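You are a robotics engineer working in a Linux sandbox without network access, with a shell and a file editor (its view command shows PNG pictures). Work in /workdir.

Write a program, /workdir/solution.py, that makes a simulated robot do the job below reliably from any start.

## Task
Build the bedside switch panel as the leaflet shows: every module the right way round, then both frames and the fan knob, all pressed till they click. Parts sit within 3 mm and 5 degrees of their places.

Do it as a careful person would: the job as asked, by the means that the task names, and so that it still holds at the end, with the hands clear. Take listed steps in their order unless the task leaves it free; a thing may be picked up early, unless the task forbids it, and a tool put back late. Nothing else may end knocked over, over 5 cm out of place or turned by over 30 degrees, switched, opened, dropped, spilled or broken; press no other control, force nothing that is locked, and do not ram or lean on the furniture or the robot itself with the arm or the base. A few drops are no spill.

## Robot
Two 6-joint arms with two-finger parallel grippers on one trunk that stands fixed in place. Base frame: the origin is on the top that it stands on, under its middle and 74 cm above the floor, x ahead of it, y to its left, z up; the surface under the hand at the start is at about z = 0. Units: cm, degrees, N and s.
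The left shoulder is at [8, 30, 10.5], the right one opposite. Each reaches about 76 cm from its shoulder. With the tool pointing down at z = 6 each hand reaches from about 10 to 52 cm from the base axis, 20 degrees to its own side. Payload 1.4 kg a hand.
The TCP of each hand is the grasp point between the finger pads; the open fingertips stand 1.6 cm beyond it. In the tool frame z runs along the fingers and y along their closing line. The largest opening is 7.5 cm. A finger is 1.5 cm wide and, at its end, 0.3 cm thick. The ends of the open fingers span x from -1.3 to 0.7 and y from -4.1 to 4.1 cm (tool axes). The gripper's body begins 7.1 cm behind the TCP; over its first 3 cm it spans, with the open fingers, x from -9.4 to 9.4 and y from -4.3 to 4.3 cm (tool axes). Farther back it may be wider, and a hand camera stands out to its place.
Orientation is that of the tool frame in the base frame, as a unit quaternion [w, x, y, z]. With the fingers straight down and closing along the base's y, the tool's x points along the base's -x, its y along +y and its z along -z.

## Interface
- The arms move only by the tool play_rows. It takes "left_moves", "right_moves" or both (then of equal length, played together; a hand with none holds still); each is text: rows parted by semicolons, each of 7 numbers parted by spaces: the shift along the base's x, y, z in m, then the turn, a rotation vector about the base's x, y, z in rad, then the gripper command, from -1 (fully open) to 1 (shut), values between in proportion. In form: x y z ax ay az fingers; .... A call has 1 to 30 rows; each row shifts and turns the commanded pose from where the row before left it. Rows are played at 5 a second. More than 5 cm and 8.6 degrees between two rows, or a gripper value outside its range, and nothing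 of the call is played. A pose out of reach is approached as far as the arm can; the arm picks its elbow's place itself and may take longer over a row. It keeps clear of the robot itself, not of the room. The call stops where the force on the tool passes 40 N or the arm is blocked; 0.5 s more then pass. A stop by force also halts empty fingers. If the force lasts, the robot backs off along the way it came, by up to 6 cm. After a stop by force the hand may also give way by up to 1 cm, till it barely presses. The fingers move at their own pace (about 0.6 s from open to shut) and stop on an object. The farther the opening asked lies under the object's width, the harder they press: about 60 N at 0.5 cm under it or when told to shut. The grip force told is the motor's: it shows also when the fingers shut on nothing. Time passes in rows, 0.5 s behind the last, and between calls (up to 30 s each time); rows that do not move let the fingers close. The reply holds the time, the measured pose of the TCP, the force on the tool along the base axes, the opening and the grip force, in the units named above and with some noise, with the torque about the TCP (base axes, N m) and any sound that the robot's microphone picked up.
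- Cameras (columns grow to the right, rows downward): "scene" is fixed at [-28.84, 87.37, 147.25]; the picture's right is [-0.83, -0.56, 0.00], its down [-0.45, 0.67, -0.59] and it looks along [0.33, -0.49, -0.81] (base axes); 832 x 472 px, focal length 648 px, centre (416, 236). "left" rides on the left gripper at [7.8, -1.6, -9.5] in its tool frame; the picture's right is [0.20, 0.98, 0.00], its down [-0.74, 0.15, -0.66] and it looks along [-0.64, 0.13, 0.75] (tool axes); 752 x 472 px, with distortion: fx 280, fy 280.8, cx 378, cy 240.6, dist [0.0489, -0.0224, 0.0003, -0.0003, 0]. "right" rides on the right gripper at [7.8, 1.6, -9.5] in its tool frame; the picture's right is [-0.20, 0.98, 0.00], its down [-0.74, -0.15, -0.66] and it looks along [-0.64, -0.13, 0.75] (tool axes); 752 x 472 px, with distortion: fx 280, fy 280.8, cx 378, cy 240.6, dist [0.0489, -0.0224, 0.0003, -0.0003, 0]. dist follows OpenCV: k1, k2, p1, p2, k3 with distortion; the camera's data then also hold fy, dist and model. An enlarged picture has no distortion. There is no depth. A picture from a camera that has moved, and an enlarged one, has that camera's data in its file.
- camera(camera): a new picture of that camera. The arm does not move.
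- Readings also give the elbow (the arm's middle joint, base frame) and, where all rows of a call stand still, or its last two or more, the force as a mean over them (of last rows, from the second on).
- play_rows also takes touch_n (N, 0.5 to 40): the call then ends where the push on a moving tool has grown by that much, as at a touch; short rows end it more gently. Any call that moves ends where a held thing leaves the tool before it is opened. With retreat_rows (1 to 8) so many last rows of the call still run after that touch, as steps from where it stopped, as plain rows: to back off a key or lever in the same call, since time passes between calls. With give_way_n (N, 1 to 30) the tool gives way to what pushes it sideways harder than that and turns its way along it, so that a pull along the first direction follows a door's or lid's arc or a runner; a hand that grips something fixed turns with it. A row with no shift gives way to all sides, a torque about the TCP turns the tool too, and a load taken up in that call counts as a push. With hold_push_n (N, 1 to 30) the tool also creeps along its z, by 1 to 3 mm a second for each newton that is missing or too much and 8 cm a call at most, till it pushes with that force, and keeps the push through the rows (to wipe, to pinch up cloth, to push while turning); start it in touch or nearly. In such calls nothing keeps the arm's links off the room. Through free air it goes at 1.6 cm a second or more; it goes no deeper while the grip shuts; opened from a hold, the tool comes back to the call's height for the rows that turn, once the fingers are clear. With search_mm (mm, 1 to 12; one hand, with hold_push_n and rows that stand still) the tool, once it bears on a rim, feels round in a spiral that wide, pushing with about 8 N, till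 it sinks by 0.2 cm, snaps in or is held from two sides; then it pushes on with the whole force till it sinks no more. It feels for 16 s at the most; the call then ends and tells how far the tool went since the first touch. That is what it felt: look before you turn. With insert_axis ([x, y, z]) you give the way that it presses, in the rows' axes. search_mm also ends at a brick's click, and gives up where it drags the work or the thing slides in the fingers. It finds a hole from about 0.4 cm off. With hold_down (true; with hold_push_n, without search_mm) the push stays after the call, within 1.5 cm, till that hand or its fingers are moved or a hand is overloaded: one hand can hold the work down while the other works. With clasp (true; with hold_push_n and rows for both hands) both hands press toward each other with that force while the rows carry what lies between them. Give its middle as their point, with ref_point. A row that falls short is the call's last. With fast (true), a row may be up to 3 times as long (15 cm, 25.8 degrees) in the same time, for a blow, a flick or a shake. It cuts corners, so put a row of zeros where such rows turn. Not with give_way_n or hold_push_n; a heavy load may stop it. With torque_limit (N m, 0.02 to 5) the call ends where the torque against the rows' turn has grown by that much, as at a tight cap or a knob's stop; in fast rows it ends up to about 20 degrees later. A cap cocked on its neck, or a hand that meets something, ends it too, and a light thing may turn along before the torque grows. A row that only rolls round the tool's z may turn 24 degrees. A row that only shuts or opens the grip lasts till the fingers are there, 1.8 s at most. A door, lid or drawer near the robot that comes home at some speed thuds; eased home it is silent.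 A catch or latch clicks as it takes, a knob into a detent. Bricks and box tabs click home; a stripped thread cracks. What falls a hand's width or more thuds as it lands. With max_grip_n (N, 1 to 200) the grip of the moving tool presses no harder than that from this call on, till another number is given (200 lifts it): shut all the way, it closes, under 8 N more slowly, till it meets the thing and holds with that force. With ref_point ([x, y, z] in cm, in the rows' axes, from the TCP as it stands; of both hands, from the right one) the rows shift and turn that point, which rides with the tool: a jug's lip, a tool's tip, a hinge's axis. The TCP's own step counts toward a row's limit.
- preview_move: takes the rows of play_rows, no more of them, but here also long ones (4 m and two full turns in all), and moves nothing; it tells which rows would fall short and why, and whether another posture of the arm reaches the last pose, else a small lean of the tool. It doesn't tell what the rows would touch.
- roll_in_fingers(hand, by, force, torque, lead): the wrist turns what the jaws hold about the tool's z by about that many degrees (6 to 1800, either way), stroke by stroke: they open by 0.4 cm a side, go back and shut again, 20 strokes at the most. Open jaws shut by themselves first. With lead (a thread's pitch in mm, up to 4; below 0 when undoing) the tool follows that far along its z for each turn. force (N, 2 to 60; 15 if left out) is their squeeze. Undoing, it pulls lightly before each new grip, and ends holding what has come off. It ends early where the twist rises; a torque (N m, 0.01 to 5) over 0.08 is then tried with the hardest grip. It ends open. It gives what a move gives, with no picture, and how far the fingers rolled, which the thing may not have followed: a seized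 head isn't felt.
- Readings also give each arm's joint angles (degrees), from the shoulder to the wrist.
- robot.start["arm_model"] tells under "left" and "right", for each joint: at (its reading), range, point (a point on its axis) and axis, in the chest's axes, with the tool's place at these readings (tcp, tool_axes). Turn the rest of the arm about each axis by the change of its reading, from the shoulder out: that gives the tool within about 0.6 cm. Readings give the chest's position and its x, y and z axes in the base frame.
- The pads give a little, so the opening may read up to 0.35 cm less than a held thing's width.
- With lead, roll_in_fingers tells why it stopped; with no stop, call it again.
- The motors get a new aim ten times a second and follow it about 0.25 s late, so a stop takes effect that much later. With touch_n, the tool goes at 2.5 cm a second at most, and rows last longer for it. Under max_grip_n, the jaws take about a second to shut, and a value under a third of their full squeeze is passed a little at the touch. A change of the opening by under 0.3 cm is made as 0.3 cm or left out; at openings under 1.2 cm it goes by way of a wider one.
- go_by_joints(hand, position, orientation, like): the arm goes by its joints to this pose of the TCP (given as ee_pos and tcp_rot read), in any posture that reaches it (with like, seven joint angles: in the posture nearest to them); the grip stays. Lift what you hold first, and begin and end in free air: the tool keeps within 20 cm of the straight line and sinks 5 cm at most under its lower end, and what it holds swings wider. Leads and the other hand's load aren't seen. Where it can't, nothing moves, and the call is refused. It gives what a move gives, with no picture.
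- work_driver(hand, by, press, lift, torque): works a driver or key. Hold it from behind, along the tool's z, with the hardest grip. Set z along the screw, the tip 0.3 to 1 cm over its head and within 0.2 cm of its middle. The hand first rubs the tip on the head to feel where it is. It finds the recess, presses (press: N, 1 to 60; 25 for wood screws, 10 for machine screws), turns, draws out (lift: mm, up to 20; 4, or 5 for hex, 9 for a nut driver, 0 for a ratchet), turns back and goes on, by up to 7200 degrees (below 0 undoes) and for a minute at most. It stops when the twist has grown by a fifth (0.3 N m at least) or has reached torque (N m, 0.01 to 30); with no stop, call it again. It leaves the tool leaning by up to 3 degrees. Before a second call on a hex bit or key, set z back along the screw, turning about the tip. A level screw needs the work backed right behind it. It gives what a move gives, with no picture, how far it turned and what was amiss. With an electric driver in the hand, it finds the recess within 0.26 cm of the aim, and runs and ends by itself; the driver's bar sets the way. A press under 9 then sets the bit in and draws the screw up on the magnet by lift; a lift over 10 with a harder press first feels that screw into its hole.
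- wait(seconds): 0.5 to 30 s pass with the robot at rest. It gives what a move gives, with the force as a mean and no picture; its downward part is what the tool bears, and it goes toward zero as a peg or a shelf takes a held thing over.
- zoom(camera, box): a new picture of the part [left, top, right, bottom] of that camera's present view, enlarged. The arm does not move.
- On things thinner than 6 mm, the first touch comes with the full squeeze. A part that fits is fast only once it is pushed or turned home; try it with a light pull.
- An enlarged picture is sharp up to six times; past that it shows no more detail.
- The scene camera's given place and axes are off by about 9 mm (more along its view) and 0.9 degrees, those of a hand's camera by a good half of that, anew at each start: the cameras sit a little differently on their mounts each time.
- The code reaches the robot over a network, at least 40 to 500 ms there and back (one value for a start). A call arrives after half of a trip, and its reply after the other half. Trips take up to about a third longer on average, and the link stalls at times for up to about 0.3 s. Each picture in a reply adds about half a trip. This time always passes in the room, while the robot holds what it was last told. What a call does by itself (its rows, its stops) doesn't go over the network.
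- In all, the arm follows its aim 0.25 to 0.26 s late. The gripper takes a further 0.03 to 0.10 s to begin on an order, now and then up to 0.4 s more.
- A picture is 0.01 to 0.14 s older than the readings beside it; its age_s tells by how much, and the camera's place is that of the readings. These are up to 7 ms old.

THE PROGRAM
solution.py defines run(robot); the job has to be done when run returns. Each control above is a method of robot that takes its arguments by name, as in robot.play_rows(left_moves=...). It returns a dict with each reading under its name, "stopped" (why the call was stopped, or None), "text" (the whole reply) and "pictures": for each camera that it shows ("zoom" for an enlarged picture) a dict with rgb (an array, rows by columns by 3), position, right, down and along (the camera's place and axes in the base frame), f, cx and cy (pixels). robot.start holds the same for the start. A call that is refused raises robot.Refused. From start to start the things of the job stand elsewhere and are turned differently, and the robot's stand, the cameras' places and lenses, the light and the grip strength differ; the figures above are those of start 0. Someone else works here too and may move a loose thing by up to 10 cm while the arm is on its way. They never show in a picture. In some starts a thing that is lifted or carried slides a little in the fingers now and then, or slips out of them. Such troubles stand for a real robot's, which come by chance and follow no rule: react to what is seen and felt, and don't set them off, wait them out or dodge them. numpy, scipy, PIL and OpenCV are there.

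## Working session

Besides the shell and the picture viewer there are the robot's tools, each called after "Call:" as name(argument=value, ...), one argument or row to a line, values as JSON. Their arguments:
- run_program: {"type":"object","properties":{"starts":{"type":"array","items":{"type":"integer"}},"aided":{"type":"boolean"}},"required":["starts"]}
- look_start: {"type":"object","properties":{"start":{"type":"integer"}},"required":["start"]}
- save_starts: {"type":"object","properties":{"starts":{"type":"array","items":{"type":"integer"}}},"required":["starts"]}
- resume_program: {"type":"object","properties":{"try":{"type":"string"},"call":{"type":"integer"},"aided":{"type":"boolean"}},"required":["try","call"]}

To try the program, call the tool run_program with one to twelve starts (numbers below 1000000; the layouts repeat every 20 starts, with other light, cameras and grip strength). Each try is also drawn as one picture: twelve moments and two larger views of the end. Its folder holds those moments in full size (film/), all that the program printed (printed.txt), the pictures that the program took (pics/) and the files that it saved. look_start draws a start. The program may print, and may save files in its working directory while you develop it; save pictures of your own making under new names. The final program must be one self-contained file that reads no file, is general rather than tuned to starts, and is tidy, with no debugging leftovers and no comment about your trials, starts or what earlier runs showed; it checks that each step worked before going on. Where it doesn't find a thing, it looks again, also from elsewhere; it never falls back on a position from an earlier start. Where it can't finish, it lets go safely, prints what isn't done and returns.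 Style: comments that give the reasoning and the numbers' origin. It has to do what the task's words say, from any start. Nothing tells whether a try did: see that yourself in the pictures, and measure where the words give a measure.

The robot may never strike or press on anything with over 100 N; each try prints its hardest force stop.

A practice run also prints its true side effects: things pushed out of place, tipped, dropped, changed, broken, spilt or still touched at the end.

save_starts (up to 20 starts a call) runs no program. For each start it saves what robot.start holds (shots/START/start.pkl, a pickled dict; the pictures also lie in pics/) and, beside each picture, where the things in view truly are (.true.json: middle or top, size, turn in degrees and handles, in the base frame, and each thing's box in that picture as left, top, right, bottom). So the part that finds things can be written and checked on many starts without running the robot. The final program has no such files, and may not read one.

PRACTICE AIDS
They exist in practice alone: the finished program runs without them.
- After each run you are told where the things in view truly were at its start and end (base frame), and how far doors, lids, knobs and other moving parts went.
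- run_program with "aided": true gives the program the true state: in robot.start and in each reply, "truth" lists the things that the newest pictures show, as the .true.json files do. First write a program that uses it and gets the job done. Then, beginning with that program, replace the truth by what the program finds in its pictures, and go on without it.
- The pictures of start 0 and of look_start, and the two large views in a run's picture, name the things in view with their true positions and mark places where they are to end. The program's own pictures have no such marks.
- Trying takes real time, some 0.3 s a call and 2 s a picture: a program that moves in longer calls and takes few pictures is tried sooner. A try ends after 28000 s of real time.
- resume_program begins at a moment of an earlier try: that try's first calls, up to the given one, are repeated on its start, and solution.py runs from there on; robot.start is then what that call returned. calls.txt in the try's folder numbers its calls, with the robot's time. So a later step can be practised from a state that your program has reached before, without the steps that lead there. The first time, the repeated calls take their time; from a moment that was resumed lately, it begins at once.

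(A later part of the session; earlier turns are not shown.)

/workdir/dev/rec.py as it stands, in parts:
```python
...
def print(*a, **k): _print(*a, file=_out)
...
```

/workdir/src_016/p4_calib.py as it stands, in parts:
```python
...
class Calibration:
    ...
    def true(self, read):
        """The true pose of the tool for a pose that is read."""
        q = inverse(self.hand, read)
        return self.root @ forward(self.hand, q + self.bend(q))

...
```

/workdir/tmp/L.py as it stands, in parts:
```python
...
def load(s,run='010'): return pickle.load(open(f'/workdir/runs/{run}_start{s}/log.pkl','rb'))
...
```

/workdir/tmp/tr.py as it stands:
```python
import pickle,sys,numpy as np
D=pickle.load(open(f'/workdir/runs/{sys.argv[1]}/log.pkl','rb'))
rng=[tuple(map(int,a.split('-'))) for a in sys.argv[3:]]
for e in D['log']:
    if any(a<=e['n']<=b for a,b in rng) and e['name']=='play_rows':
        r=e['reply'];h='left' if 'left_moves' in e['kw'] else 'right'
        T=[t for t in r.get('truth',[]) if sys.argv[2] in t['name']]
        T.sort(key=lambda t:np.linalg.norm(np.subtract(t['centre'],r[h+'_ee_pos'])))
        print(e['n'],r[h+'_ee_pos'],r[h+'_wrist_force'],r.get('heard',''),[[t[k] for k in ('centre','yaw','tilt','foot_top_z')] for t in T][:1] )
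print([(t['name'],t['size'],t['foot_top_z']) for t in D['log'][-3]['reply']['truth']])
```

```bash
cd /workdir; ls runs/013_start0 | head; grep -n -E "STEP|heard" runs/013_start0/printed.txt | cut -c1-170 | tail -42
```

```text
calls.txt
film
film.png
log.pkl
pics
printed.txt
solution.py
27:STEP #80 t122 lamp (lamp) left via 46 -40 w4.5 sure [32.78 36.68  1.83] [30.6  36.6   4.04] c4.0
30:STEP #91 t142 lamp (lamp) left IN 0 0 w4.5 sure [30.55 36.53  2.42] [37.55  9.91  5.27] c0.5
66:STEP #160 t305 lamp (lamp) left IN 0 0 w4.5 sure [28.34 21.08  2.42] [37.42 10.06  5.27] c0.5
76:    #180 t338 left_=1 p [37.63, 9.57, 5.94] F [-0.3, -1.3, 13.2] w 4.4 60.4  heard: snap
78:STEP #182 t341 privacy (privacy) left via -2 -1 w4.5 ? [25.14 26.08  2.04] [26.6  23.42  1.93] c6.6
81:STEP #193 t360 privacy (privacy) left via 46 -40 w4.5 ? [26.51 21.83  1.81] [26.6  21.8   4.04] c4.2
83:STEP #195 t367 privacy (privacy) left via 46 -40 w4.5 sure [26.25 21.67  1.89] [26.6  25.8   4.04] c4.2
86:STEP #206 t385 privacy (privacy) left IN 4 5 w4.5 sure [26.58 25.68  2.42] [36.87  1.14  5.27] c0.7
95:    #223 t423 left_=5 hold_=10 searc=4 p [37.05, 0.6, 6.52] F [0.9, -1.1, -1.2] w 4.4 60.3 row 5 (left): it sank and bears again, or is held from two s ince the first 
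98:STEP #225 t426 lamp (lamp) right via -1 -1 w4.5 ? [ 29.97 -31.41   1.88] [ 35.6  -22.82   1.93] c6.8
101:STEP #237 t447 lamp (lamp) right via 46 -40 w4.5 ? [ 35.66 -21.08   1.83] [ 35.6  -21.2    4.04] c4.3
103:STEP #239 t455 lamp (lamp) right via 46 -40 w4.5 sure [ 35.58 -21.03   1.69] [ 35.6  -21.2    4.04] c4.3
106:STEP #249 t474 lamp (lamp) right IN 10 10 w4.5 sure [ 35.56 -21.25   2.42] [36.82 -1.21  5.27] c0.8
112:    #263 t508 right=5 hold_=10 searc=4 p [36.78, -1.87, 6.26] F [0.0, 0.9, -1.4] w 4.4 60.2 row 5 (right): it sank and bears again, or is held from two  ince the firs
115:STEP #265 t511 blank (blank) left via 46 -40 w4.5 sure [34.22 22.26  1.91] [26.6  23.2   4.04] c3.8
118:STEP #277 t534 blank (blank) left IN 1 0 w4.5 sure [26.74 23.14  2.42] [28.88  6.09  5.27] c0.4
125:    #292 t567 left_=5 hold_=10 searc=4 p [28.5, 5.3, 6.62] F [0.7, -0.6, -2.0] w 4.4 60.2 row 5 (left): it sank and bears again, or is held from two s ince the first 
128:STEP #295 t571 service (service) left via 51 -35 w4.5 sure [ 28.46 -22.48   1.99] [19.2  12.8   3.24] c4.0
130:STEP #297 t574 service (service) right via 41 -45 w4.5 sure [ 28.49 -23.47   2.  ] [ 16.8  -12.6    3.24] c4.5
137:STEP #328 t625 service (service) right IN 10 10 w4.5 sure [ 26.11 -28.5    2.42] [28.89  8.29  5.27] c0.9
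148:    #348 t664 right=1 p [28.82, 7.44, 6.16] F [0.2, 1.7, 10.9] w 4.4 60.1  heard: snap
150:STEP charger none
153:STEP #387 t704 charger (charger) left via 29 -45 w4.5 sure [25.64 41.32  1.38] [26.6  32.4   4.04] c3.7
156:STEP #397 t736 charger (charger) left IN -1 0 w4.5 sure [26.7  32.32  2.42] [29.06 10.56  5.27] c0.4
162:    #411 t769 left_=5 hold_=10 searc=4 p [28.93, 9.9, 6.33] F [0.0, -0.8, -0.7] w 4.4 59.7 row 5 (left): it sank and bears again, or is held from two s ince the first
165:STEP #414 t773 lamp (lamp) right via 28 29 w4.5 ? [ 37.31 -12.19   1.98] [ 32.99 -18.6    1.93] c7.2
168:STEP #426 t794 lamp (lamp) left via 46 -40 w4.5 ? [ 33.79 -20.03   1.83] [19.2  12.8   3.24] c4.1
170:STEP #429 t802 lamp (lamp) left via 50 -35 w4.5 sure [ 34.25 -20.92   1.89] [19.2  12.8   3.24] c4.1
173:STEP #440 t821 lamp (lamp) left IN -1 0 w4.5 sure [19.19 12.73  1.62] [28.46  3.91  5.27] c0.4
185:    #461 t858 left_=1 p [28.57, 3.19, 5.97] F [-1.3, -1.5, 8.9] w 4.4 60.1  heard: snap
187:STEP #464 t862 socket (socket) left via 0 0 w4.5 sure [34.43 29.79  2.73] [32.4  23.6   4.04] c2.8
190:STEP #475 t881 socket (socket) left IN 0 0 w4.5 sure [32.26 23.67  2.42] [28.4   0.66  5.27] c0.5
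198:    #493 t904 left_=1 p [28.38, -0.11, 6.27] F [2.1, -3.3, 15.2] w 4.4 60.0  heard: snap
200:STEP #495 t907 frame (frame) left IN 5 5 w5.8 sure [44.94 28.59  1.88] [37.14  4.48  4.97] c0.9
209:    #515 t932 left_=1 p [37.29, 3.96, 6.25] F [3.8, -1.8, 13.7] w 5.67 59.9  heard: snap
211:STEP #517 t935 frame (frame) right IN 5 5 w5.8 sure [ 43.84 -20.64   1.94] [28.64  5.04  4.97] c1.1
219:    #535 t958 right=1 p [28.62, 4.35, 5.84] F [2.7, 3.5, 10.9] w 5.7 60.0  heard: snap
220:    #536 t960 right=3 p [28.68, 4.29, 6.13] F [-1.5, -2.5, -1.1] w 5.7 60.1  heard: pop
249:STEP #606 t1046 frame (frame) left IN -1 0 w5.8 sure [28.95  5.18  4.88] [28.89  5.15  4.97] c0.8
277:    #698 t1136 left_=1 p [28.57, 4.19, 5.65] F [0.7, 0.3, 18.6] w 5.7 59.7  heard: snap
279:STEP #701 t1140 knob (knob) left IN -5 -5 w2.8 sure [ 28.28 -14.07   1.58] [37.14  4.42  7.2 ] c0.4
289:    #721 t1179 left_=1 p [36.96, 4.17, 7.66] F [-2.5, 4.0, 14.9] w 2.62 60.2  heard: snap
```

```bash
cd /workdir; python3 tmp/tr.py 013_start0 "cover" 508-516 529-537 690-699| cut -c1-140 | grep -v panel; python3 - <<'EOF'
import pickle
D=pickle.load(open('/workdir/runs/013_start0/log.pkl','rb'));L={e['n']:e for e in D['log']}
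for n in (515,535,698):
    for t in L[n]['reply']['truth']:
        if 'cover' in t['name'] or 'panel' in t['name'] or 'regul' in t['name']: print(n,t)
print(L[515]['reply'].get('text'))
EOF
for s in 1 2 4 12 13 17; do n=$(grep -m1 "STEP.*frame (frame).* IN" runs/016_start$s/dev.txt | sed 's/STEP #\([0-9]*\).*/\1/'); echo == $s $n; grep -m1 "STEP.*frame (frame).* IN" runs/016_start$s/dev.txt; python3 tmp/tr.py 016_start$s cover $((n+12))-$((n+18)) | grep -v panel | cut -c1-120; done
```

```text
508 [37.29, 4.14, 7.6] [2.0, -1.1, 4.8]  [[[37.0, 4.7, 5.8], -94.0, 0, [5.3, 6.3]]]
509 [37.3, 4.17, 7.64] [0.4, -0.4, -0.1]  [[[37.0, 4.7, 5.8], -94.0, 0, [5.3, 6.3]]]
510 [37.34, 4.24, 7.16] [0.1, -0.6, -0.5]  [[[37.1, 4.7, 5.3], -94.0, 5, [4.1, 6.5]]]
511 [37.31, 3.93, 6.71] [-2.0, 1.6, 2.5]  [[[37.2, 4.5, 4.9], -94.0, 2, [4.0, 5.7]]]
512 [37.39, 4.01, 6.79] [0.4, -0.6, 0.4]  [[[37.1, 4.6, 4.9], -94.0, 2, [4.1, 5.8]]]
513 [37.35, 3.95, 6.55] [0.9, -1.1, 4.2]  [[[37.1, 4.5, 4.8], -94.0, 1, [4.1, 5.4]]]
514 [37.33, 3.91, 6.37] [2.8, -1.6, 10.3]  [[[37.1, 4.5, 4.6], -94.0, 0, [4.1, 5.2]]]
515 [37.29, 3.96, 6.25] [3.8, -1.8, 13.7] snap [[[37.1, 4.5, 4.5], -94.0, 1, [4.0, 5.1]]]
516 [37.27, 3.92, 6.35] [-4.2, 3.3, -3.1]  [[[37.1, 4.5, 4.5], -94.0, 0, [4.0, 5.0]]]
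529 [28.82, 4.35, 7.82] [-0.6, -0.5, -1.1]  [[[28.7, 5.1, 6.4], -94.0, 1, [5.8, 7.0]]]
530 [28.71, 4.37, 7.85] [1.3, 0.4, -0.1]  [[[28.6, 5.1, 6.4], -94.0, 1, [5.8, 7.0]]]
531 [28.65, 4.34, 6.48] [0.8, 1.4, -0.3]  [[[28.5, 5.1, 5.0], -94.0, 0, [4.5, 5.6]]]
532 [28.6, 4.39, 6.07] [0.3, 1.0, 3.2]  [[[28.6, 5.1, 4.7], -94.0, 0, [4.1, 5.2]]]
533 [28.65, 4.35, 6.05] [0.2, 1.5, 5.4]  [[[28.5, 5.1, 4.7], -94.0, 1, [4.1, 5.3]]]
534 [28.62, 4.31, 5.98] [0.5, -1.3, 5.1]  [[[28.5, 5.1, 4.7], -94.0, 1, [4.1, 5.3]]]
535 [28.62, 4.35, 5.84] [2.7, 3.5, 10.9] snap [[[28.5, 5.1, 4.6], -94.0, 1, [4.0, 5.1]]]
536 [28.68, 4.29, 6.13] [-1.5, -2.5, -1.1] pop [[[28.5, 5.1, 4.7], -94.0, 0, [4.2, 5.2]]]
537 [28.67, 4.31, 10.02] [-2.6, -3.6, -1.9]  [[[28.6, 5.1, 8.7], -94.0, 0, [8.2, 9.2]]]
690 [28.5, 4.08, 7.94] [0.7, -0.3, 1.2]  [[[28.5, 5.0, 6.7], -94.0, 1, [6.1, 7.3]]]
691 [28.58, 4.16, 7.67] [0.0, 0.4, 0.0]  [[[28.5, 5.1, 6.4], -94.0, 1, [5.8, 7.1]]]
692 [28.63, 4.14, 6.38] [0.7, -0.9, 0.5]  [[[28.5, 5.1, 5.2], -94.0, 1, [4.6, 5.8]]]
693 [28.6, 4.14, 5.89] [0.7, -1.0, 3.0]  [[[28.5, 5.1, 4.7], -94.0, 1, [4.1, 5.3]]]
694 [28.58, 4.14, 5.83] [0.2, -0.5, 8.7]  [[[28.5, 5.1, 4.7], -94.0, 1, [4.1, 5.2]]]
695 [28.6, 4.18, 5.71] [0.9, -1.6, 9.6]  [[[28.5, 5.1, 4.6], -94.0, 0, [4.0, 5.1]]]
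696 [28.6, 4.18, 5.68] [1.8, -1.7, 13.6]  [[[28.5, 5.1, 4.6], -94.0, 0, [4.0, 5.1]]]
697 [28.6, 4.19, 5.66] [2.2, -0.4, 16.9]  [[[28.5, 5.1, 4.6], -94.0, 1, [4.0, 5.1]]]
698 [28.57, 4.19, 5.65] [0.7, 0.3, 18.6] snap [[[28.5, 5.1, 4.6], -94.0, 1, [4.0, 5.1]]]
699 [28.56, 4.27, 5.79] [0.2, -0.3, 0.4]  [[[28.5, 5.1, 4.6], -94.0, 1, [4.0, 5.1]]]
515 {'name': 'switch panel', 'centre': [32.8, 4.8, 2.1], 'size': [20.0, 19.0, 4.2], 'yaw': -94.0, 'tilt': 0, 'foot_top_z': [0.0, 4.2]}
515 {'name': 'fan regulator', 'centre': [37.1, 4.5, 4.2], 'size': [4.4, 4.5, 4.4], 'yaw': -94.0, 'tilt': 0, 'foot_top_z': [2.0, 6.4]}
515 {'name': 'cover frame', 'centre': [37.1, 4.5, 4.5], 'size': [15.6, 5.8, 1.0], 'yaw': -94.0, 'tilt': 1, 'foot_top_z': [4.0, 5.1]}
515 {'name': 'cover frame', 'centre': [43.4, -20.6, 2.1], 'size': [15.6, 5.8, 1.0], 'yaw': -90.0, 'tilt': 0, 'foot_top_z': [1.6, 2.6]}
535 {'name': 'switch panel', 'centre': [32.8, 4.8, 2.1], 'size': [20.0, 19.0, 4.2], 'yaw': -94.0, 'tilt': 0, 'foot_top_z': [0.0, 4.2]}
535 {'name': 'fan regulator', 'centre': [37.1, 4.5, 4.2], 'size': [4.4, 4.5, 4.4], 'yaw': -94.0, 'tilt': 0, 'foot_top_z': [2.0, 6.4]}
535 {'name': 'cover frame', 'centre': [37.1, 4.5, 4.5], 'size': [15.6, 5.8, 1.0], 'yaw': -94.0, 'tilt': 0, 'foot_top_z': [4.0, 5.0]}
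535 {'name': 'cover frame', 'centre': [28.5, 5.1, 4.6], 'size': [15.6, 5.8, 1.0], 'yaw': -94.0, 'tilt': 1, 'foot_top_z': [4.0, 5.1]}
698 {'name': 'switch panel', 'centre': [32.8, 4.8, 2.1], 'size': [20.0, 19.0, 4.2], 'yaw': -94.0, 'tilt': 0, 'foot_top_z': [0.0, 4.2]}
698 {'name': 'fan regulator', 'centre': [37.1, 4.5, 4.2], 'size': [4.4, 4.5, 4.4], 'yaw': -94.0, 'tilt': 0, 'foot_top_z': [2.0, 6.4]}
698 {'name': 'cover frame', 'centre': [37.1, 4.5, 4.5], 'size': [15.6, 5.8, 1.0], 'yaw': -94.0, 'tilt': 0, 'foot_top_z': [4.0, 5.0]}
698 {'name': 'cover frame', 'centre': [28.5, 5.1, 4.6], 'size': [15.6, 5.8, 1.0], 'yaw': -94.0, 'tilt': 1, 'foot_top_z': [4.0, 5.1]}
None
== 1 430
STEP #430 t658 frame (frame) right IN 5 5 w5.8 sure [ 43.97 -24.04   1.83] [32.77 -0.66  4.97] c0.6
442 [32.42, 0.7, 8.5] [0.2, -0.4, 0.2]  [[[32.8, -0.4, 6.4], 90.0, 1, [5.8, 7.0]]]
443 [32.49, 0.67, 7.12] [0.7, 1.1, 0.9]  [[[32.9, -0.5, 5.0], 90.0, 1, [4.4, 5.6]]]
444 [32.46, 0.72, 6.83] [1.6, 1.3, 0.5]  [[[32.9, -0.5, 4.8], 90.0, 1, [4.2, 5.4]]]
445 [32.47, 0.68, 6.65] [-2.3, -2.7, 5.8]  [[[32.9, -0.5, 4.7], 90.0, 0, [4.2, 5.2]]]
446 [32.42, 0.72, 6.42] [1.0, 1.2, 12.4]  [[[32.9, -0.5, 4.5], 90.0, 0, [4.0, 5.0]]]
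447 [32.47, 0.66, 6.32] [0.4, 0.1, 15.5]  [[[32.9, -0.5, 4.5], 90.0, 0, [4.0, 5.0]]]
448 [32.28, 0.8, 6.21] [-0.7, -0.3, 19.1]  [[[32.9, -0.5, 4.5], 90.0, 0, [4.0, 5.0]]]
== 2 336
STEP #336 t526 frame (frame) right IN 15 15 w5.8 sure [ 43.57 -25.6    1.9 ] [40.41 -1.9   4.97] c1.1
348 [40.7, -2.52, 7.84] [2.7, 2.6, 2.2]  [[[40.3, -1.9, 6.4], -98.0, 1, [5.8, 7.0]]]
349 [40.65, -2.52, 6.1] [1.6, 1.6, -0.1]  [[[40.3, -1.9, 4.7], -98.0, 1, [4.1, 5.3]]]
350 [40.65, -2.42, 6.02] [4.5, 1.6, 2.1]  [[[40.4, -1.8, 4.6], -98.0, 1, [4.0, 5.2]]]
351 [40.56, -2.44, 5.78] [-1.3, -0.7, 7.0]  [[[40.3, -1.9, 4.5], -98.0, 0, [4.0, 5.0]]]
352 [40.54, -2.47, 5.72] [-2.1, -2.0, 11.4]  [[[40.3, -1.9, 4.5], -98.0, 0, [4.0, 5.0]]]
353 [40.54, -2.49, 5.69] [-0.3, 0.0, 17.0]  [[[40.3, -1.9, 4.5], -99.0, 0, [4.0, 5.0]]]
354 [40.51, -2.48, 5.63] [0.1, -0.1, 19.0]  [[[40.3, -1.9, 4.5], -99.0, 0, [4.0, 5.0]]]
== 4 342
STEP #342 t562 frame (frame) right IN 5 5 w5.8 sure [ 43.67 -25.45   1.97] [38.17 -2.73  4.97] c0.6
354 [37.22, -0.89, 8.33] [-2.0, -1.8, -0.8]  [[[38.0, -2.7, 6.1], -94.0, 1, [5.5, 6.7]]]
355 [37.45, -0.83, 8.69] [-0.9, -0.5, -1.2]  [[[38.2, -2.5, 6.4], -94.0, 1, [5.9, 7.0]]]
356 [37.39, -0.78, 8.56] [1.1, 2.0, 1.3]  [[[38.1, -2.6, 6.2], -94.0, 0, [5.7, 6.8]]]
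357 [37.46, -0.89, 6.96] [0.5, 0.3, -0.2]  [[[38.1, -2.5, 4.7], -94.0, 0, [4.2, 5.3]]]
358 [37.49, -0.91, 6.77] [1.3, 1.9, 4.0]  [[[38.1, -2.6, 4.5], -94.0, 0, [4.0, 5.0]]]
359 [37.45, -0.91, 6.56] [-2.2, -1.1, 6.8]  [[[38.1, -2.6, 4.5], -94.0, 0, [4.0, 5.0]]]
360 [37.4, -0.82, 6.47] [-1.3, 0.1, 13.2]  [[[38.1, -2.6, 4.5], -94.0, 0, [4.0, 5.0]]]
== 12 558
STEP #558 t985 frame (frame) right IN -10 -10 w5.8 sure [ 43.52 -26.3    1.95] [40.28 -0.43  4.97] c1.2
570 [40.28, -1.08, 7.67] [1.0, -0.2, 0.3]  [[[40.2, -0.5, 6.5], -82.0, 0, [6.0, 7.0]]]
571 [40.26, -1.02, 7.51] [0.7, 0.4, -0.6]  [[[40.3, -0.5, 6.3], -82.0, 0, [5.8, 6.9]]]
572 [40.26, -1.01, 7.47] [-0.5, -0.4, -0.2]  [[[40.2, -0.5, 6.3], -82.0, 1, [5.7, 6.9]]]
573 [40.28, -0.89, 6.12] [0.7, 1.2, 0.2]  [[[40.3, -0.5, 5.0], -82.0, 1, [4.3, 5.6]]]
574 [40.27, -0.92, 5.77] [1.7, 1.2, 2.4]  [[[40.3, -0.5, 4.6], -82.0, 1, [4.0, 5.2]]]
575 [40.23, -0.98, 5.57] [1.7, 0.4, 8.3]  [[[40.3, -0.5, 4.5], -82.0, 0, [4.0, 5.0]]]
576 [40.28, -1.12, 5.5] [-1.5, -1.8, 12.6]  [[[40.3, -0.5, 4.5], -82.0, 0, [4.0, 5.0]]]
== 13 317
STEP #317 t576 frame (frame) right IN -1 0 w5.8 sure [ 33.59 -30.74   2.13] [ 22.56 -10.18   4.97] c0.5
329 [22.73, -10.8, 6.65] [0.3, -1.0, -0.9]  [[[22.5, -9.9, 4.9], 173.0, 1, [4.3, 5.6]]]
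330 [22.77, -10.82, 6.35] [-0.9, 0.0, 2.3]  [[[22.5, -10.0, 4.6], 173.0, 1, [4.0, 5.2]]]
331 [22.78, -10.86, 6.22] [0.3, -0.2, 8.8]  [[[22.5, -10.0, 4.5], 173.0, 0, [4.0, 5.0]]]
332 [22.89, -10.94, 6.19] [-1.8, -1.4, 13.0]  [[[22.5, -10.0, 4.5], 173.0, 0, [4.0, 5.0]]]
333 [22.84, -10.89, 6.18] [0.3, -1.7, 16.7]  [[[22.5, -10.0, 4.5], 173.0, 0, [4.0, 5.0]]]
334 [22.86, -10.91, 6.16] [0.6, -1.1, 18.8]  [[[22.5, -10.0, 4.5], 173.0, 0, [4.0, 5.0]]]
335 [22.8, -10.96, 6.08] [0.2, -1.0, 26.2]  [[[22.5, -10.0, 4.5], 173.0, 0, [4.0, 5.0]]]
== 17 425
STEP #425 t815 frame (frame) right IN 5 5 w5.8 sure [ 43.77 -25.55   1.95] [32.32 -1.48  4.97] c0.6
437 [33.14, -1.2, 6.36] [-2.2, -2.2, -0.4]  [[[32.2, -1.5, 5.0], -91.0, 1, [4.4, 5.7]]]
438 [33.15, -1.21, 6.07] [-0.1, -0.4, 0.1]  [[[32.2, -1.5, 4.7], -91.0, 1, [4.1, 5.3]]]
439 [33.02, -1.17, 5.88] [-1.5, -1.4, 5.1]  [[[32.2, -1.5, 4.6], -91.0, 1, [4.0, 5.2]]]
440 [33.04, -1.17, 5.76] [-1.5, 1.2, 11.4]  [[[32.2, -1.5, 4.5], -91.0, 0, [4.0, 5.0]]]
441 [32.91, -1.09, 5.74] [1.2, 1.1, 16.7]  [[[32.2, -1.5, 4.5], -91.0, 0, [4.0, 5.0]]]
442 [33.0, -1.17, 5.68] [-0.1, -0.4, 19.6]  [[[32.2, -1.5, 4.5], -91.0, 0, [4.0, 5.0]]]
443 [32.97, -1.22, 5.63] [-1.6, 1.3, 24.3]  [[[32.2, -1.5, 4.5], -91.0, 0, [4.0, 5.0]]]
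```

```bash
cd /workdir; grep -n -E "STEP|heard" runs/013_start0/printed.txt | cut -c1-60,150-400 | head -30; python3 - <<'EOF'
import pickle
D=pickle.load(open('/workdir/runs/013_start0/log.pkl','rb'))
for e in D['log']:
    r=e['reply']
    if r.get('heard'):
        h='left' if 'left_moves' in e['kw'] else 'right'
        print(e['n'],r['heard'],r[h+'_ee_pos'],r[h+'_wrist_force'])
EOF
```

```text
4:STEP #38 t39 regulator (regulator) right IN 15 15 w4.5 sur
12:    #56 t74 right=1 p [37.03, 3.61, 6.01] F [1.3, 0.6, 9.
14:STEP #58 t78 lamp (lamp) left IN 1 0 w4.5 sure [27.31 21.
22:    #75 t114 left_=5 hold_=10 searc=4 p [37.47, 7.25, 6.1two s ince the first touch: [-0.08, -0.03, -0.62] heard: snap
25:STEP #78 t117 lamp (lamp) left IN 52 -35 w4.5 ? [33.07 36
27:STEP #80 t122 lamp (lamp) left via 46 -40 w4.5 sure [32.7
30:STEP #91 t142 lamp (lamp) left IN 0 0 w4.5 sure [30.55 36
66:STEP #160 t305 lamp (lamp) left IN 0 0 w4.5 sure [28.34 2
76:    #180 t338 left_=1 p [37.63, 9.57, 5.94] F [-0.3, -1.3
78:STEP #182 t341 privacy (privacy) left via -2 -1 w4.5 ? [2
81:STEP #193 t360 privacy (privacy) left via 46 -40 w4.5 ? [
83:STEP #195 t367 privacy (privacy) left via 46 -40 w4.5 sur
86:STEP #206 t385 privacy (privacy) left IN 4 5 w4.5 sure [2
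95:    #223 t423 left_=5 hold_=10 searc=4 p [37.05, 0.6, 6.5two s ince the first touch: [-0.05, 0.06, -0.63] heard: snap
98:STEP #225 t426 lamp (lamp) right via -1 -1 w4.5 ? [ 29.97
101:STEP #237 t447 lamp (lamp) right via 46 -40 w4.5 ? [ 35.
103:STEP #239 t455 lamp (lamp) right via 46 -40 w4.5 sure [ 
106:STEP #249 t474 lamp (lamp) right IN 10 10 w4.5 sure [ 35
112:    #263 t508 right=5 hold_=10 searc=4 p [36.78, -1.87, om two  ince the first touch: [0.06, 0.01, -0.63] heard: snap
115:STEP #265 t511 blank (blank) left via 46 -40 w4.5 sure [
118:STEP #277 t534 blank (blank) left IN 1 0 w4.5 sure [26.7
125:    #292 t567 left_=5 hold_=10 searc=4 p [28.5, 5.3, 6.6two s ince the first touch: [-0.11, -0.03, -0.61] heard: snap
128:STEP #295 t571 service (service) left via 51 -35 w4.5 su
130:STEP #297 t574 service (service) right via 41 -45 w4.5 s
137:STEP #328 t625 service (service) right IN 10 10 w4.5 sur
148:    #348 t664 right=1 p [28.82, 7.44, 6.16] F [0.2, 1.7,
150:STEP charger none
153:STEP #387 t704 charger (charger) left via 29 -45 w4.5 su
156:STEP #397 t736 charger (charger) left IN -1 0 w4.5 sure 
162:    #411 t769 left_=5 hold_=10 searc=4 p [28.93, 9.9, 6. two s ince the first touch: [-0.08, 0.04, -0.53] heard: snap
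56 snap [37.03, 3.61, 6.01] [1.3, 0.6, 9.2]
75 snap [37.47, 7.25, 6.19] [0.8, -1.8, -1.6]
180 snap [37.63, 9.57, 5.94] [-0.3, -1.3, 13.2]
223 snap [37.05, 0.6, 6.52] [0.9, -1.1, -1.2]
263 snap [36.78, -1.87, 6.26] [0.0, 0.9, -1.4]
292 snap [28.5, 5.3, 6.62] [0.7, -0.6, -2.0]
348 snap [28.82, 7.44, 6.16] [0.2, 1.7, 10.9]
411 snap [28.93, 9.9, 6.33] [0.0, -0.8, -0.7]
461 snap [28.57, 3.19, 5.97] [-1.3, -1.5, 8.9]
493 snap [28.38, -0.11, 6.27] [2.1, -3.3, 15.2]
515 snap [37.29, 3.96, 6.25] [3.8, -1.8, 13.7]
535 snap [28.62, 4.35, 5.84] [2.7, 3.5, 10.9]
536 pop [28.68, 4.29, 6.13] [-1.5, -2.5, -1.1]
698 snap [28.57, 4.19, 5.65] [0.7, 0.3, 18.6]
721 snap [36.96, 4.17, 7.66] [-2.5, 4.0, 14.9]
```

```bash
cd /workdir; cat > tmp/endstate.py <<'EOF'
import pickle,sys,numpy as np
def state(run,n=None):
    D=pickle.load(open(f'/workdir/runs/{run}/log.pkl','rb'))
    best={}
    es=[e for e in D['log'] if e['reply'].get('truth') and (n is None or e['n']<=n)]
    T=es[-1]['reply']['truth']
    P=[t for t in T if 'panel' in t['name']][0];a=np.radians(P['yaw']);R=np.array([[np.cos(a),np.sin(a)],[-np.sin(a),np.cos(a)]])
    out=[]
    for t in T:
        uv=R@(np.array(t['centre'][:2])-P['centre'][:2])
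        if abs(uv).max()<9 and t is not P: out.append((round(uv[1]/4.3),uv[0],'%s(%.1f,%.1f,%.1f,y%d,t%d)'%(t['name'][:3]+t['name'][4:5],*uv,t['centre'][2],(t['yaw']-P['yaw']+90)%360-90,t['tilt'])))
    print(run,n,P['centre'],P['yaw'])
    for row in (1,-1,0): 
        s=' '.join(o[2] for o in sorted(out) if o[0]==row)
        if s: print('  ',s)
for a in sys.argv[1:]:
    run,*n=a.split(':');state(run,int(n[0]) if n else None)
EOF
python3 tmp/endstate.py 013_start0:515 016_start6:310 016_start1:447 016_start2:353 016_start4:360 016_start12:576 016_start13:333 016_start17:441
```

```text
013_start0 515 [32.8, 4.8, 2.1] -94.0
   lam (-5.6,4.3,3.7,y0,t1) lam (-3.4,4.3,3.7,y1,t0) covr(-0.0,4.3,4.5,y0,t1) fanr(-0.0,4.3,4.2,y0,t0) pria(3.3,4.3,3.7,y0,t0) lam (5.5,4.3,3.7,y0,t1)
   chag(-5.6,-4.3,3.8,y0,t1) seri(-3.3,-4.2,3.7,y0,t0) blak(-1.1,-4.3,3.7,y180,t1) lam (1.1,-4.2,3.7,y0,t1) soce(4.4,-4.3,3.7,y0,t0)
016_start6 310 [27.8, -0.9, 2.1] -97.0
   lam (-5.6,4.3,3.7,y0,t0) lam (-3.3,4.2,3.7,y0,t0) covr(0.1,4.3,4.5,y0,t0) fanr(0.1,4.3,4.2,y0,t0) pria(3.4,4.2,3.7,y0,t0) lam (5.6,4.3,3.8,y0,t0)
   chag(-5.5,-4.3,3.7,y0,t1) seri(-3.3,-4.3,3.7,y0,t0) blak(-1.1,-4.4,3.7,y-1,t0) lam (1.1,-4.3,3.7,y1,t0) soce(4.5,-4.3,3.7,y0,t0)
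016_start1 447 [28.6, -0.6, 2.1] -90.0
   lam (-5.6,4.3,3.7,y0,t0) lam (-3.4,4.3,3.7,y0,t0) covr(-0.1,4.3,4.5,y180,t0) fanr(0.0,4.3,4.2,y0,t0) pria(3.3,4.3,3.7,y0,t0) lam (5.5,4.3,3.7,y0,t1)
   chag(-5.6,-4.3,3.7,y0,t0) seri(-3.4,-4.3,3.7,y0,t0) blak(-1.2,-4.3,3.7,y0,t0) lam (1.1,-4.3,3.7,y0,t0) soce(4.4,-4.3,3.7,y0,t0)
016_start2 353 [36.1, -1.3, 2.1] -98.0
   lam (-5.5,4.3,3.7,y0,t0) lam (-3.3,4.4,3.7,y0,t0) fanr(-0.0,4.3,4.2,y0,t0) covr(0.0,4.2,4.5,y-1,t0) pria(3.3,4.3,3.7,y0,t0) lam (5.6,4.2,3.7,y0,t0)
   chag(-5.6,-4.3,3.7,y0,t0) seri(-3.3,-4.3,3.7,y0,t0) blak(-1.1,-4.3,3.7,y180,t0) lam (1.1,-4.4,3.7,y0,t1) soce(4.4,-4.3,3.7,y0,t0)
016_start4 360 [33.8, -2.2, 2.1] -94.0
   lam (-5.5,4.2,3.7,y1,t0) lam (-3.3,4.3,3.7,y0,t0) fanr(-0.0,4.3,4.2,y0,t0) covr(0.1,4.3,4.5,y0,t0) pria(3.3,4.3,3.7,y1,t0) lam (5.5,4.4,3.7,y0,t0)
   chag(-5.5,-4.4,3.8,y1,t1) seri(-3.3,-4.3,3.7,y-1,t0) blak(-1.0,-4.3,3.7,y0,t0) lam (1.2,-4.2,3.7,y1,t0) soce(4.5,-4.3,3.7,y0,t0)
016_start12 576 [36.0, -1.1, 2.1] -82.0
   lam (-5.6,4.3,3.7,y0,t0) lam (-3.3,4.3,3.7,y0,t0) covr(0.0,4.3,4.5,y0,t0) fanr(0.0,4.3,4.2,y0,t0) pria(3.3,4.4,3.7,y1,t0) lam (5.6,4.4,3.7,y1,t1)
   chag(-5.5,-4.4,3.7,y0,t0) seri(-3.3,-4.4,3.7,y0,t0) blak(-1.1,-4.3,3.7,y0,t0) lam (1.1,-4.3,3.7,y0,t0) soce(4.5,-4.3,3.7,y0,t0)
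016_start13 333 [23.1, -5.7, 2.1] 173.0
   lam (-5.5,4.4,3.7,y0,t0) lam (-3.3,4.3,3.7,y0,t0) fanr(-0.0,4.3,4.2,y0,t0) covr(0.1,4.3,4.5,y0,t0) pria(3.4,4.3,4.0,y-1,t2) lam (5.6,4.3,3.7,y1,t0)
   chag(-5.5,-4.2,3.7,y0,t0) seri(-3.3,-4.2,3.7,y0,t0) blak(-1.1,-4.3,3.7,y180,t0) lam (1.1,-4.3,3.7,y0,t0) soce(4.5,-4.3,3.7,y0,t0)
016_start17 441 [27.9, -1.4, 2.1] -91.0
   lam (-5.6,4.3,3.7,y0,t0) lam (-3.4,4.3,3.7,y-1,t1) covr(0.0,4.3,4.5,y0,t0) fanr(0.0,4.3,4.2,y0,t0) pria(3.3,4.4,3.7,y1,t0) lam (5.5,4.3,3.7,y1,t1)
   chag(-5.5,-4.3,3.8,y0,t1) seri(-3.3,-4.3,3.7,y-1,t0) blak(-1.1,-4.2,3.7,y1,t0) lam (1.2,-4.3,3.8,y0,t1) soce(4.5,-4.2,3.7,y0,t0)
```

```bash
cd /workdir
python3 - <<'EOF'
import json,glob
for s in range(20):
    d=json.load(open(f'/workdir/shots/{s}/pics/000_scene.true.json'))
    L=[v for v in d.values() if isinstance(v,list)][0] if 'things' not in d else d['things']
    print(s,''.join('%s%s '%(t['name'][:3],'L' if t['centre'][1]>0 else 'R') for t in L if 'panel' not in t['name'] and 'board' not in t['name'] and 'leaf' not in t['name']), [ (t['centre'][:2],t['yaw']) for t in L if 'panel' in t['name']])
EOF
python3 tmp/pr.py 016_start{1,2,3,4,5,6} | cut -c1-170
```

```text
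0 lamR lamL fanR priL lamL chaL serR blaL lamR socL covL covR fanR  [([32.8, 4.7], -94.0)]
1 lamR lamL fanR priL lamL chaL serR blaL lamR socL covL covR fanR  [([28.6, -0.6], -90.0)]
2 lamR lamL fanR priL lamL chaL serR blaL lamR socL covL covR fanR  [([36.1, -1.3], -98.0)]
3 lamR lamL fanR priL lamL chaL serR blaL lamR socL covL covR fanR  [([26.0, -6.8], 179.0)]
4 lamL fanR priL lamL chaL serR blaL lamR socL covL covR fanR  [([33.8, -2.2], -94.0)]
5 lamR lamL fanR priL chaL serR blaL lamR socL covL covR fanR  [([33.3, -1.3], -81.0)]
6 lamR lamL fanR priL lamL chaL serR blaL lamR socL covL covR fanR  [([27.8, -0.9], -97.0)]
7 lamR lamL fanR priL lamL chaL serR blaL lamR socL covL covR fanR  [([31.6, -5.5], -93.0)]
8 lamR lamL fanR priL chaL serR blaL lamR socL covL covR fanR  [([29.2, -0.4], -93.0)]
9 lamR lamL fanR priL lamL chaL serR blaL lamR socL covL covR fanR  [([29.4, 8.6], -90.0)]
10 lamR lamL fanR priL lamL chaL serR blaL lamR socL covL covR fanR  [([34.0, -9.1], 91.0)]
11 lamR fanR priL lamL chaL serR blaL lamR socL covL covR fanR  [([32.3, -6.4], -91.0)]
12 lamR lamL fanR priL lamL chaL serR blaL lamR socL covL covR fanR  [([36.0, -1.1], -82.0)]
13 lamR fanR priL lamL serR blaL lamR socL covL covR fanR  [([23.1, -5.7], 173.0)]
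14 lamR lamL fanR priL chaL serR blaL lamR socL covL covR fanR  [([35.9, 2.6], -2.0)]
15 lamR lamL fanR priL lamL chaL serR blaL lamR socL covL covR fanR  [([24.9, -10.0], -92.0)]
16 lamR lamL fanR priL lamL chaL serR blaL lamR socL covL covR fanR  [([33.9, 4.9], -94.0)]
17 lamR lamL fanR priL chaL serR blaL lamR socL covL covR fanR  [([27.9, -1.4], -91.0)]
18 lamR lamL fanR priL chaL serR blaL lamR socL covL covR fanR  [([33.3, 3.2], -89.0)]
19 lamR lamL fanR lamL chaL serR blaL lamR socL covL covR fanR  [([31.3, -1.1], -86.0)]
1 #38 0 r 5 12/-1 1/3 1/8 1/10 1/15 0/21! 0/4
1 #59 1 l 5 S7/0 7/1 6/7 6/11 -1/14! -1/2
1 #93 2 r 10 14/2 7/7 6/7 5/10 0/15! 0/2
1 #214 3 r 0 15/3 7/6 6/7 6/11 -1/14! 0/2
1 #248 4 r 0 15/2 7/6 7/7 6/11 0/9! 0/2
1 #304 5 r 0 15/0 7/4 7/6 6/11 -1/12! 0/5
1 #324 6 r 0 8/2 7/4 6/10 5/13 -1/18! 0/3
1 #357 7 l 0 14/3 7/7 6/8 5/11 -1/14! -1/4
1 #390 8 r 0 15/1 7/4 7/6 5/12 0/14! 0/4
1 #410 9 l 5 13/-0 1/-1 1/5 1/10 0/15! 0/2
2 #38 0 r 15 11/0 1/4 1/7 1/8 1/14 0/19! 0/0
2 #58 1 l 15 S7/-1 7/5 7/8 5/10 -1/14! -1/3
2 #79 2 l -5 S7/0 7/4 7/8 5/11 0/15! 0/5
2 #147 3 r 10 16/1 8/6 7/7 6/11 -1/13! 0/3
2 #167 4 r 10 15/1 7/5 7/4 5/10 -1/13! 0/2
2 #212 5 l 5 15/2 7/5 7/7 6/10 0/14! 0/4
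2 #231 6 r 10 15/2 7/4 7/6 5/12 0/11! 0/3
2 #264 7 l -10 7/6 6/6 5/11 0/13! 0/3
2 #296 8 r 5 14/3 7/4 7/8 6/10 0/12! 0/0
2 #315 9 l 10 12/0 1/3 1/10 1/9 1/14 0/17! 0/0
3 #38 0 r 0 11/-0 1/3 1/9 1/13 0/16! 0/4
3 #77 1 l -10 14/3 10/5 9/6 9/12 9/15 8/18 8/22 7/24 6/31 5/1 S6/8P 16/-2
3 #193 1 r 10 S6/-1 6/8 6/8 5/11 0/14! 0/5
3 #229 2 r 0 S9/-0 9/5 6/9 5/11 -1/14! -1/3
3 #265 3 l -35 15/2 8/5 6/8 5/11 4/16 4/21 4/25 4/28 4/34 4/4 4/4 4/3 4/5 4/9 4/15 4/18 4/23 4/27 4/32 4/1 5/-9 13/-12
4 #38 0 r 5 6/-1 1/5 1/10 1/13 0/16! 0/3
4 #56 1 l 10 S7/-1 7/2 6/8 5/12 -1/13! 0/3
4 #89 2 r 10 7/4 5/10 -1/14! 0/1
4 #108 3 l 15 S7/-0 7/2 6/7 5/12 -1/13! 0/2
4 #158 4 r 0 S6/0 6/4 6/9 5/12 0/12! 0/5
4 #178 5 l 5 14/1 7/4 7/6 6/10 -1/14! 0/3
4 #210 6 r 0 7/6 6/8 6/13 -1/16! -1/4
4 #230 7 l 0 14/2 7/4 7/7 6/9 1/15 1/20! 1/1
4 #277 8 r 0 S7/-0 7/3 6/8 5/11 -1/16! -1/4
4 #299 9 l 10 10/-2 1/2 1/6 1/12 1/16 0/18! 0/4
5 #38 0 r -15 13/0 1/2 1/7 1/11 1/17 0/21! 0/4
5 #57 1 l 10 14/4 7/7 6/6 6/13 6/16 6/0 S6/7 7/5 7/7 6/11 6/16 6/18 6/24 5/25 2/27 2/4 2/0 2/2 2/2 2/7 2/12 2/16
6 #38 0 r 5 15/-0 4/0 1/7 1/11 0/11! 0/2
6 #56 1 l 5 15/3 7/7 6/8 5/12 -1/14! 0/6
6 #77 2 l 5 15/2 7/3 7/4 6/10 0/12! 0/3
6 #95 3 l 10 15/1 9/2 7/4 6/10 3/8 -1/17! 0/2
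6 #128 4 r 0 S7/-0 7/4 6/8 5/12 1/13! 0/3
6 #148 5 l 0 15/1 7/5 6/8 6/12 5/10 -1/18! -1/1
6 #170 6 r 5 S6/-0 6/4 6/7 5/10 -1/11! 0/4
6 #207 7 l -5 15/2 8/3 7/6 6/8 0/11! 0/2
6 #253 8 r 0 S7/0 7/4 6/8 5/13 1/12! 0/2
6 #273 9 l 5 13/1 1/4 1/8 1/10 0/13! 0/7
```

```bash
cd /workdir; python3 tmp/pr.py 016_start{7,9,12,13,15,17} | cut -c1-190
```

```text
7 #38 0 r 5 11/-0 1/4 1/9 1/11 0/17! 0/5
7 #66 1 r 10 S7/-2 7/3 6/6 5/11 -1/14! -1/6
7 #97 2 r 10 16/-1 8/2 7/5 6/10 -1/11! -1/3
7 #127 3 r 5 14/4 6/7 6/8 5/12 2/16 2/20 2/25 2/29 2/34 2/6 2/3 2/4 2/4 2/11 2/15 2/18 2/22 2/26 2/29 2/35 2/7 4/1
9 #38 0 r 15 9/1 2/2 2/5 2/11 2/15 1/18 1/22 1/25 1/28 2/3 1/2 1/-1 1/2 1/7 1/12 1/17 1/21 1/24 1/28 1/1 2/-10
12 #38 0 r -10 2/1 1/8 1/11 0/16! 0/2
12 #58 1 l 15 S7/-1 7/5 6/6 5/12 -1/15! -1/3
12 #121 2 l 10 S6/-1 6/3 6/8 5/11 0/14! 0/2
12 #297 3 r -5 15/2 8/3 7/7 5/11 -1/13! -1/2
12 #315 4 r -35 15/3 13/5 7/6 5/13 0/16! 0/4
12 #371 5 r 5 S6/0 6/4 6/8 5/13 -1/14! 0/6
12 #445 6 l 10 15/-1 8/4 7/6 6/9 0/11! 0/1
12 #487 7 l 5 15/2 7/5 7/7 6/11 0/13! 0/2
12 #516 8 r 5 14/2 7/5 6/6 6/11 -1/14! -1/5
12 #536 9 l 15 10/-0 1/1 1/6 1/11 1/16 0/18! 0/1
13 #38 0 r 0 11/0 1/4 1/8 1/13 0/16! 0/4
13 #59 1 l 15 S7/-1 7/4 6/8 5/11 -1/13! -1/1
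13 #91 2 r 0 15/2 8/5 7/4 6/10 0/12! 0/1
13 #126 3 r -15 11/8 10/15 10/2 S3/0 3/2P 3/8! 3/2
13 #160 4 r 0 15/3 7/8 6/8 5/10 0/11! 0/1
13 #177 5 l 5 S7/0 7/7 6/8 5/10 -1/15! 0/4
13 #219 6 r 5 14/4 6/7 6/7 5/12 0/15! 0/4
13 #248 7 l 5 14/4 7/5 6/7 5/11 -1/13! -1/6
13 #279 8 l 0 S6/-0 6/5 6/6 5/13 -1/15! 0/3
13 #299 9 l 0 11/0 1/6 1/10 1/13 0/15! 0/4
15 #75 0 r -20 S2/-1 2/4 1/7 1/14 1/18 1/22 1/29 1/31 1/36 1/8 1/3 1/5 1/10 1/12 1/20 1/22 1/25 1/32 1/36 1/4 6/-13
15 #183 0 r 0 S1/9 13/1 2/1 1/8 1/11 1/14 0/18! 0/3
15 #228 1 r 0 14/0 7/5 6/6 5/12 -1/11! -1/0
15 #258 2 r 5 15/3 7/4 6/7 5/11 -1/15! -1/3
15 #277 3 r -35 14/3 7/6 6/7 5/11 0/16! 0/6
15 #308 4 r -35 14/4 8/7 8/8 6/11 1/14! 1/4
15 #340 5 r 0 16/0 7/6 7/6 6/10 0/9! 0/1
15 #381 6 r 0 15/2 7/5 7/7 6/11 -1/10! 0/1
15 #400 7 l 5 15/3 7/3 7/7 6/11 0/13! 0/2
17 #49 0 r 5 16/-0 4/1 1/6 1/12 1/14 0/19! 0/5
17 #68 1 l 5 14/3 7/7 6/8 5/13 0/13! 0/5
17 #87 2 r 10 S7/-0 7/4 6/7 5/10 -1/16! -1/5
17 #121 3 r 0 S7/1 7/4 6/8 5/11 1/15 1/19 0/24! 0/4
17 #159 4 r 0 15/3 7/4 7/7 6/10 0/14! 0/4
17 #253 5 l 10 15/0 8/5 7/5 6/11 0/12! 0/3
17 #285 6 r 5 S6/0 6/3 6/8 5/10 0/14! 0/3
17 #317 7 l 0 15/3 7/6 6/8 5/12 3/12 2/19 2/23 2/26 1/29 1/6 1/0 1/1 1/3 1/11 1/13 1/15 1/20 1/25! 1/5
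17 #373 8 r 0 14/3 7/6 6/9 5/12 1/15 1/21! 1/2
17 #405 9 r 0 13/-1 1/1 1/9 1/11 0/16! 0/2
```

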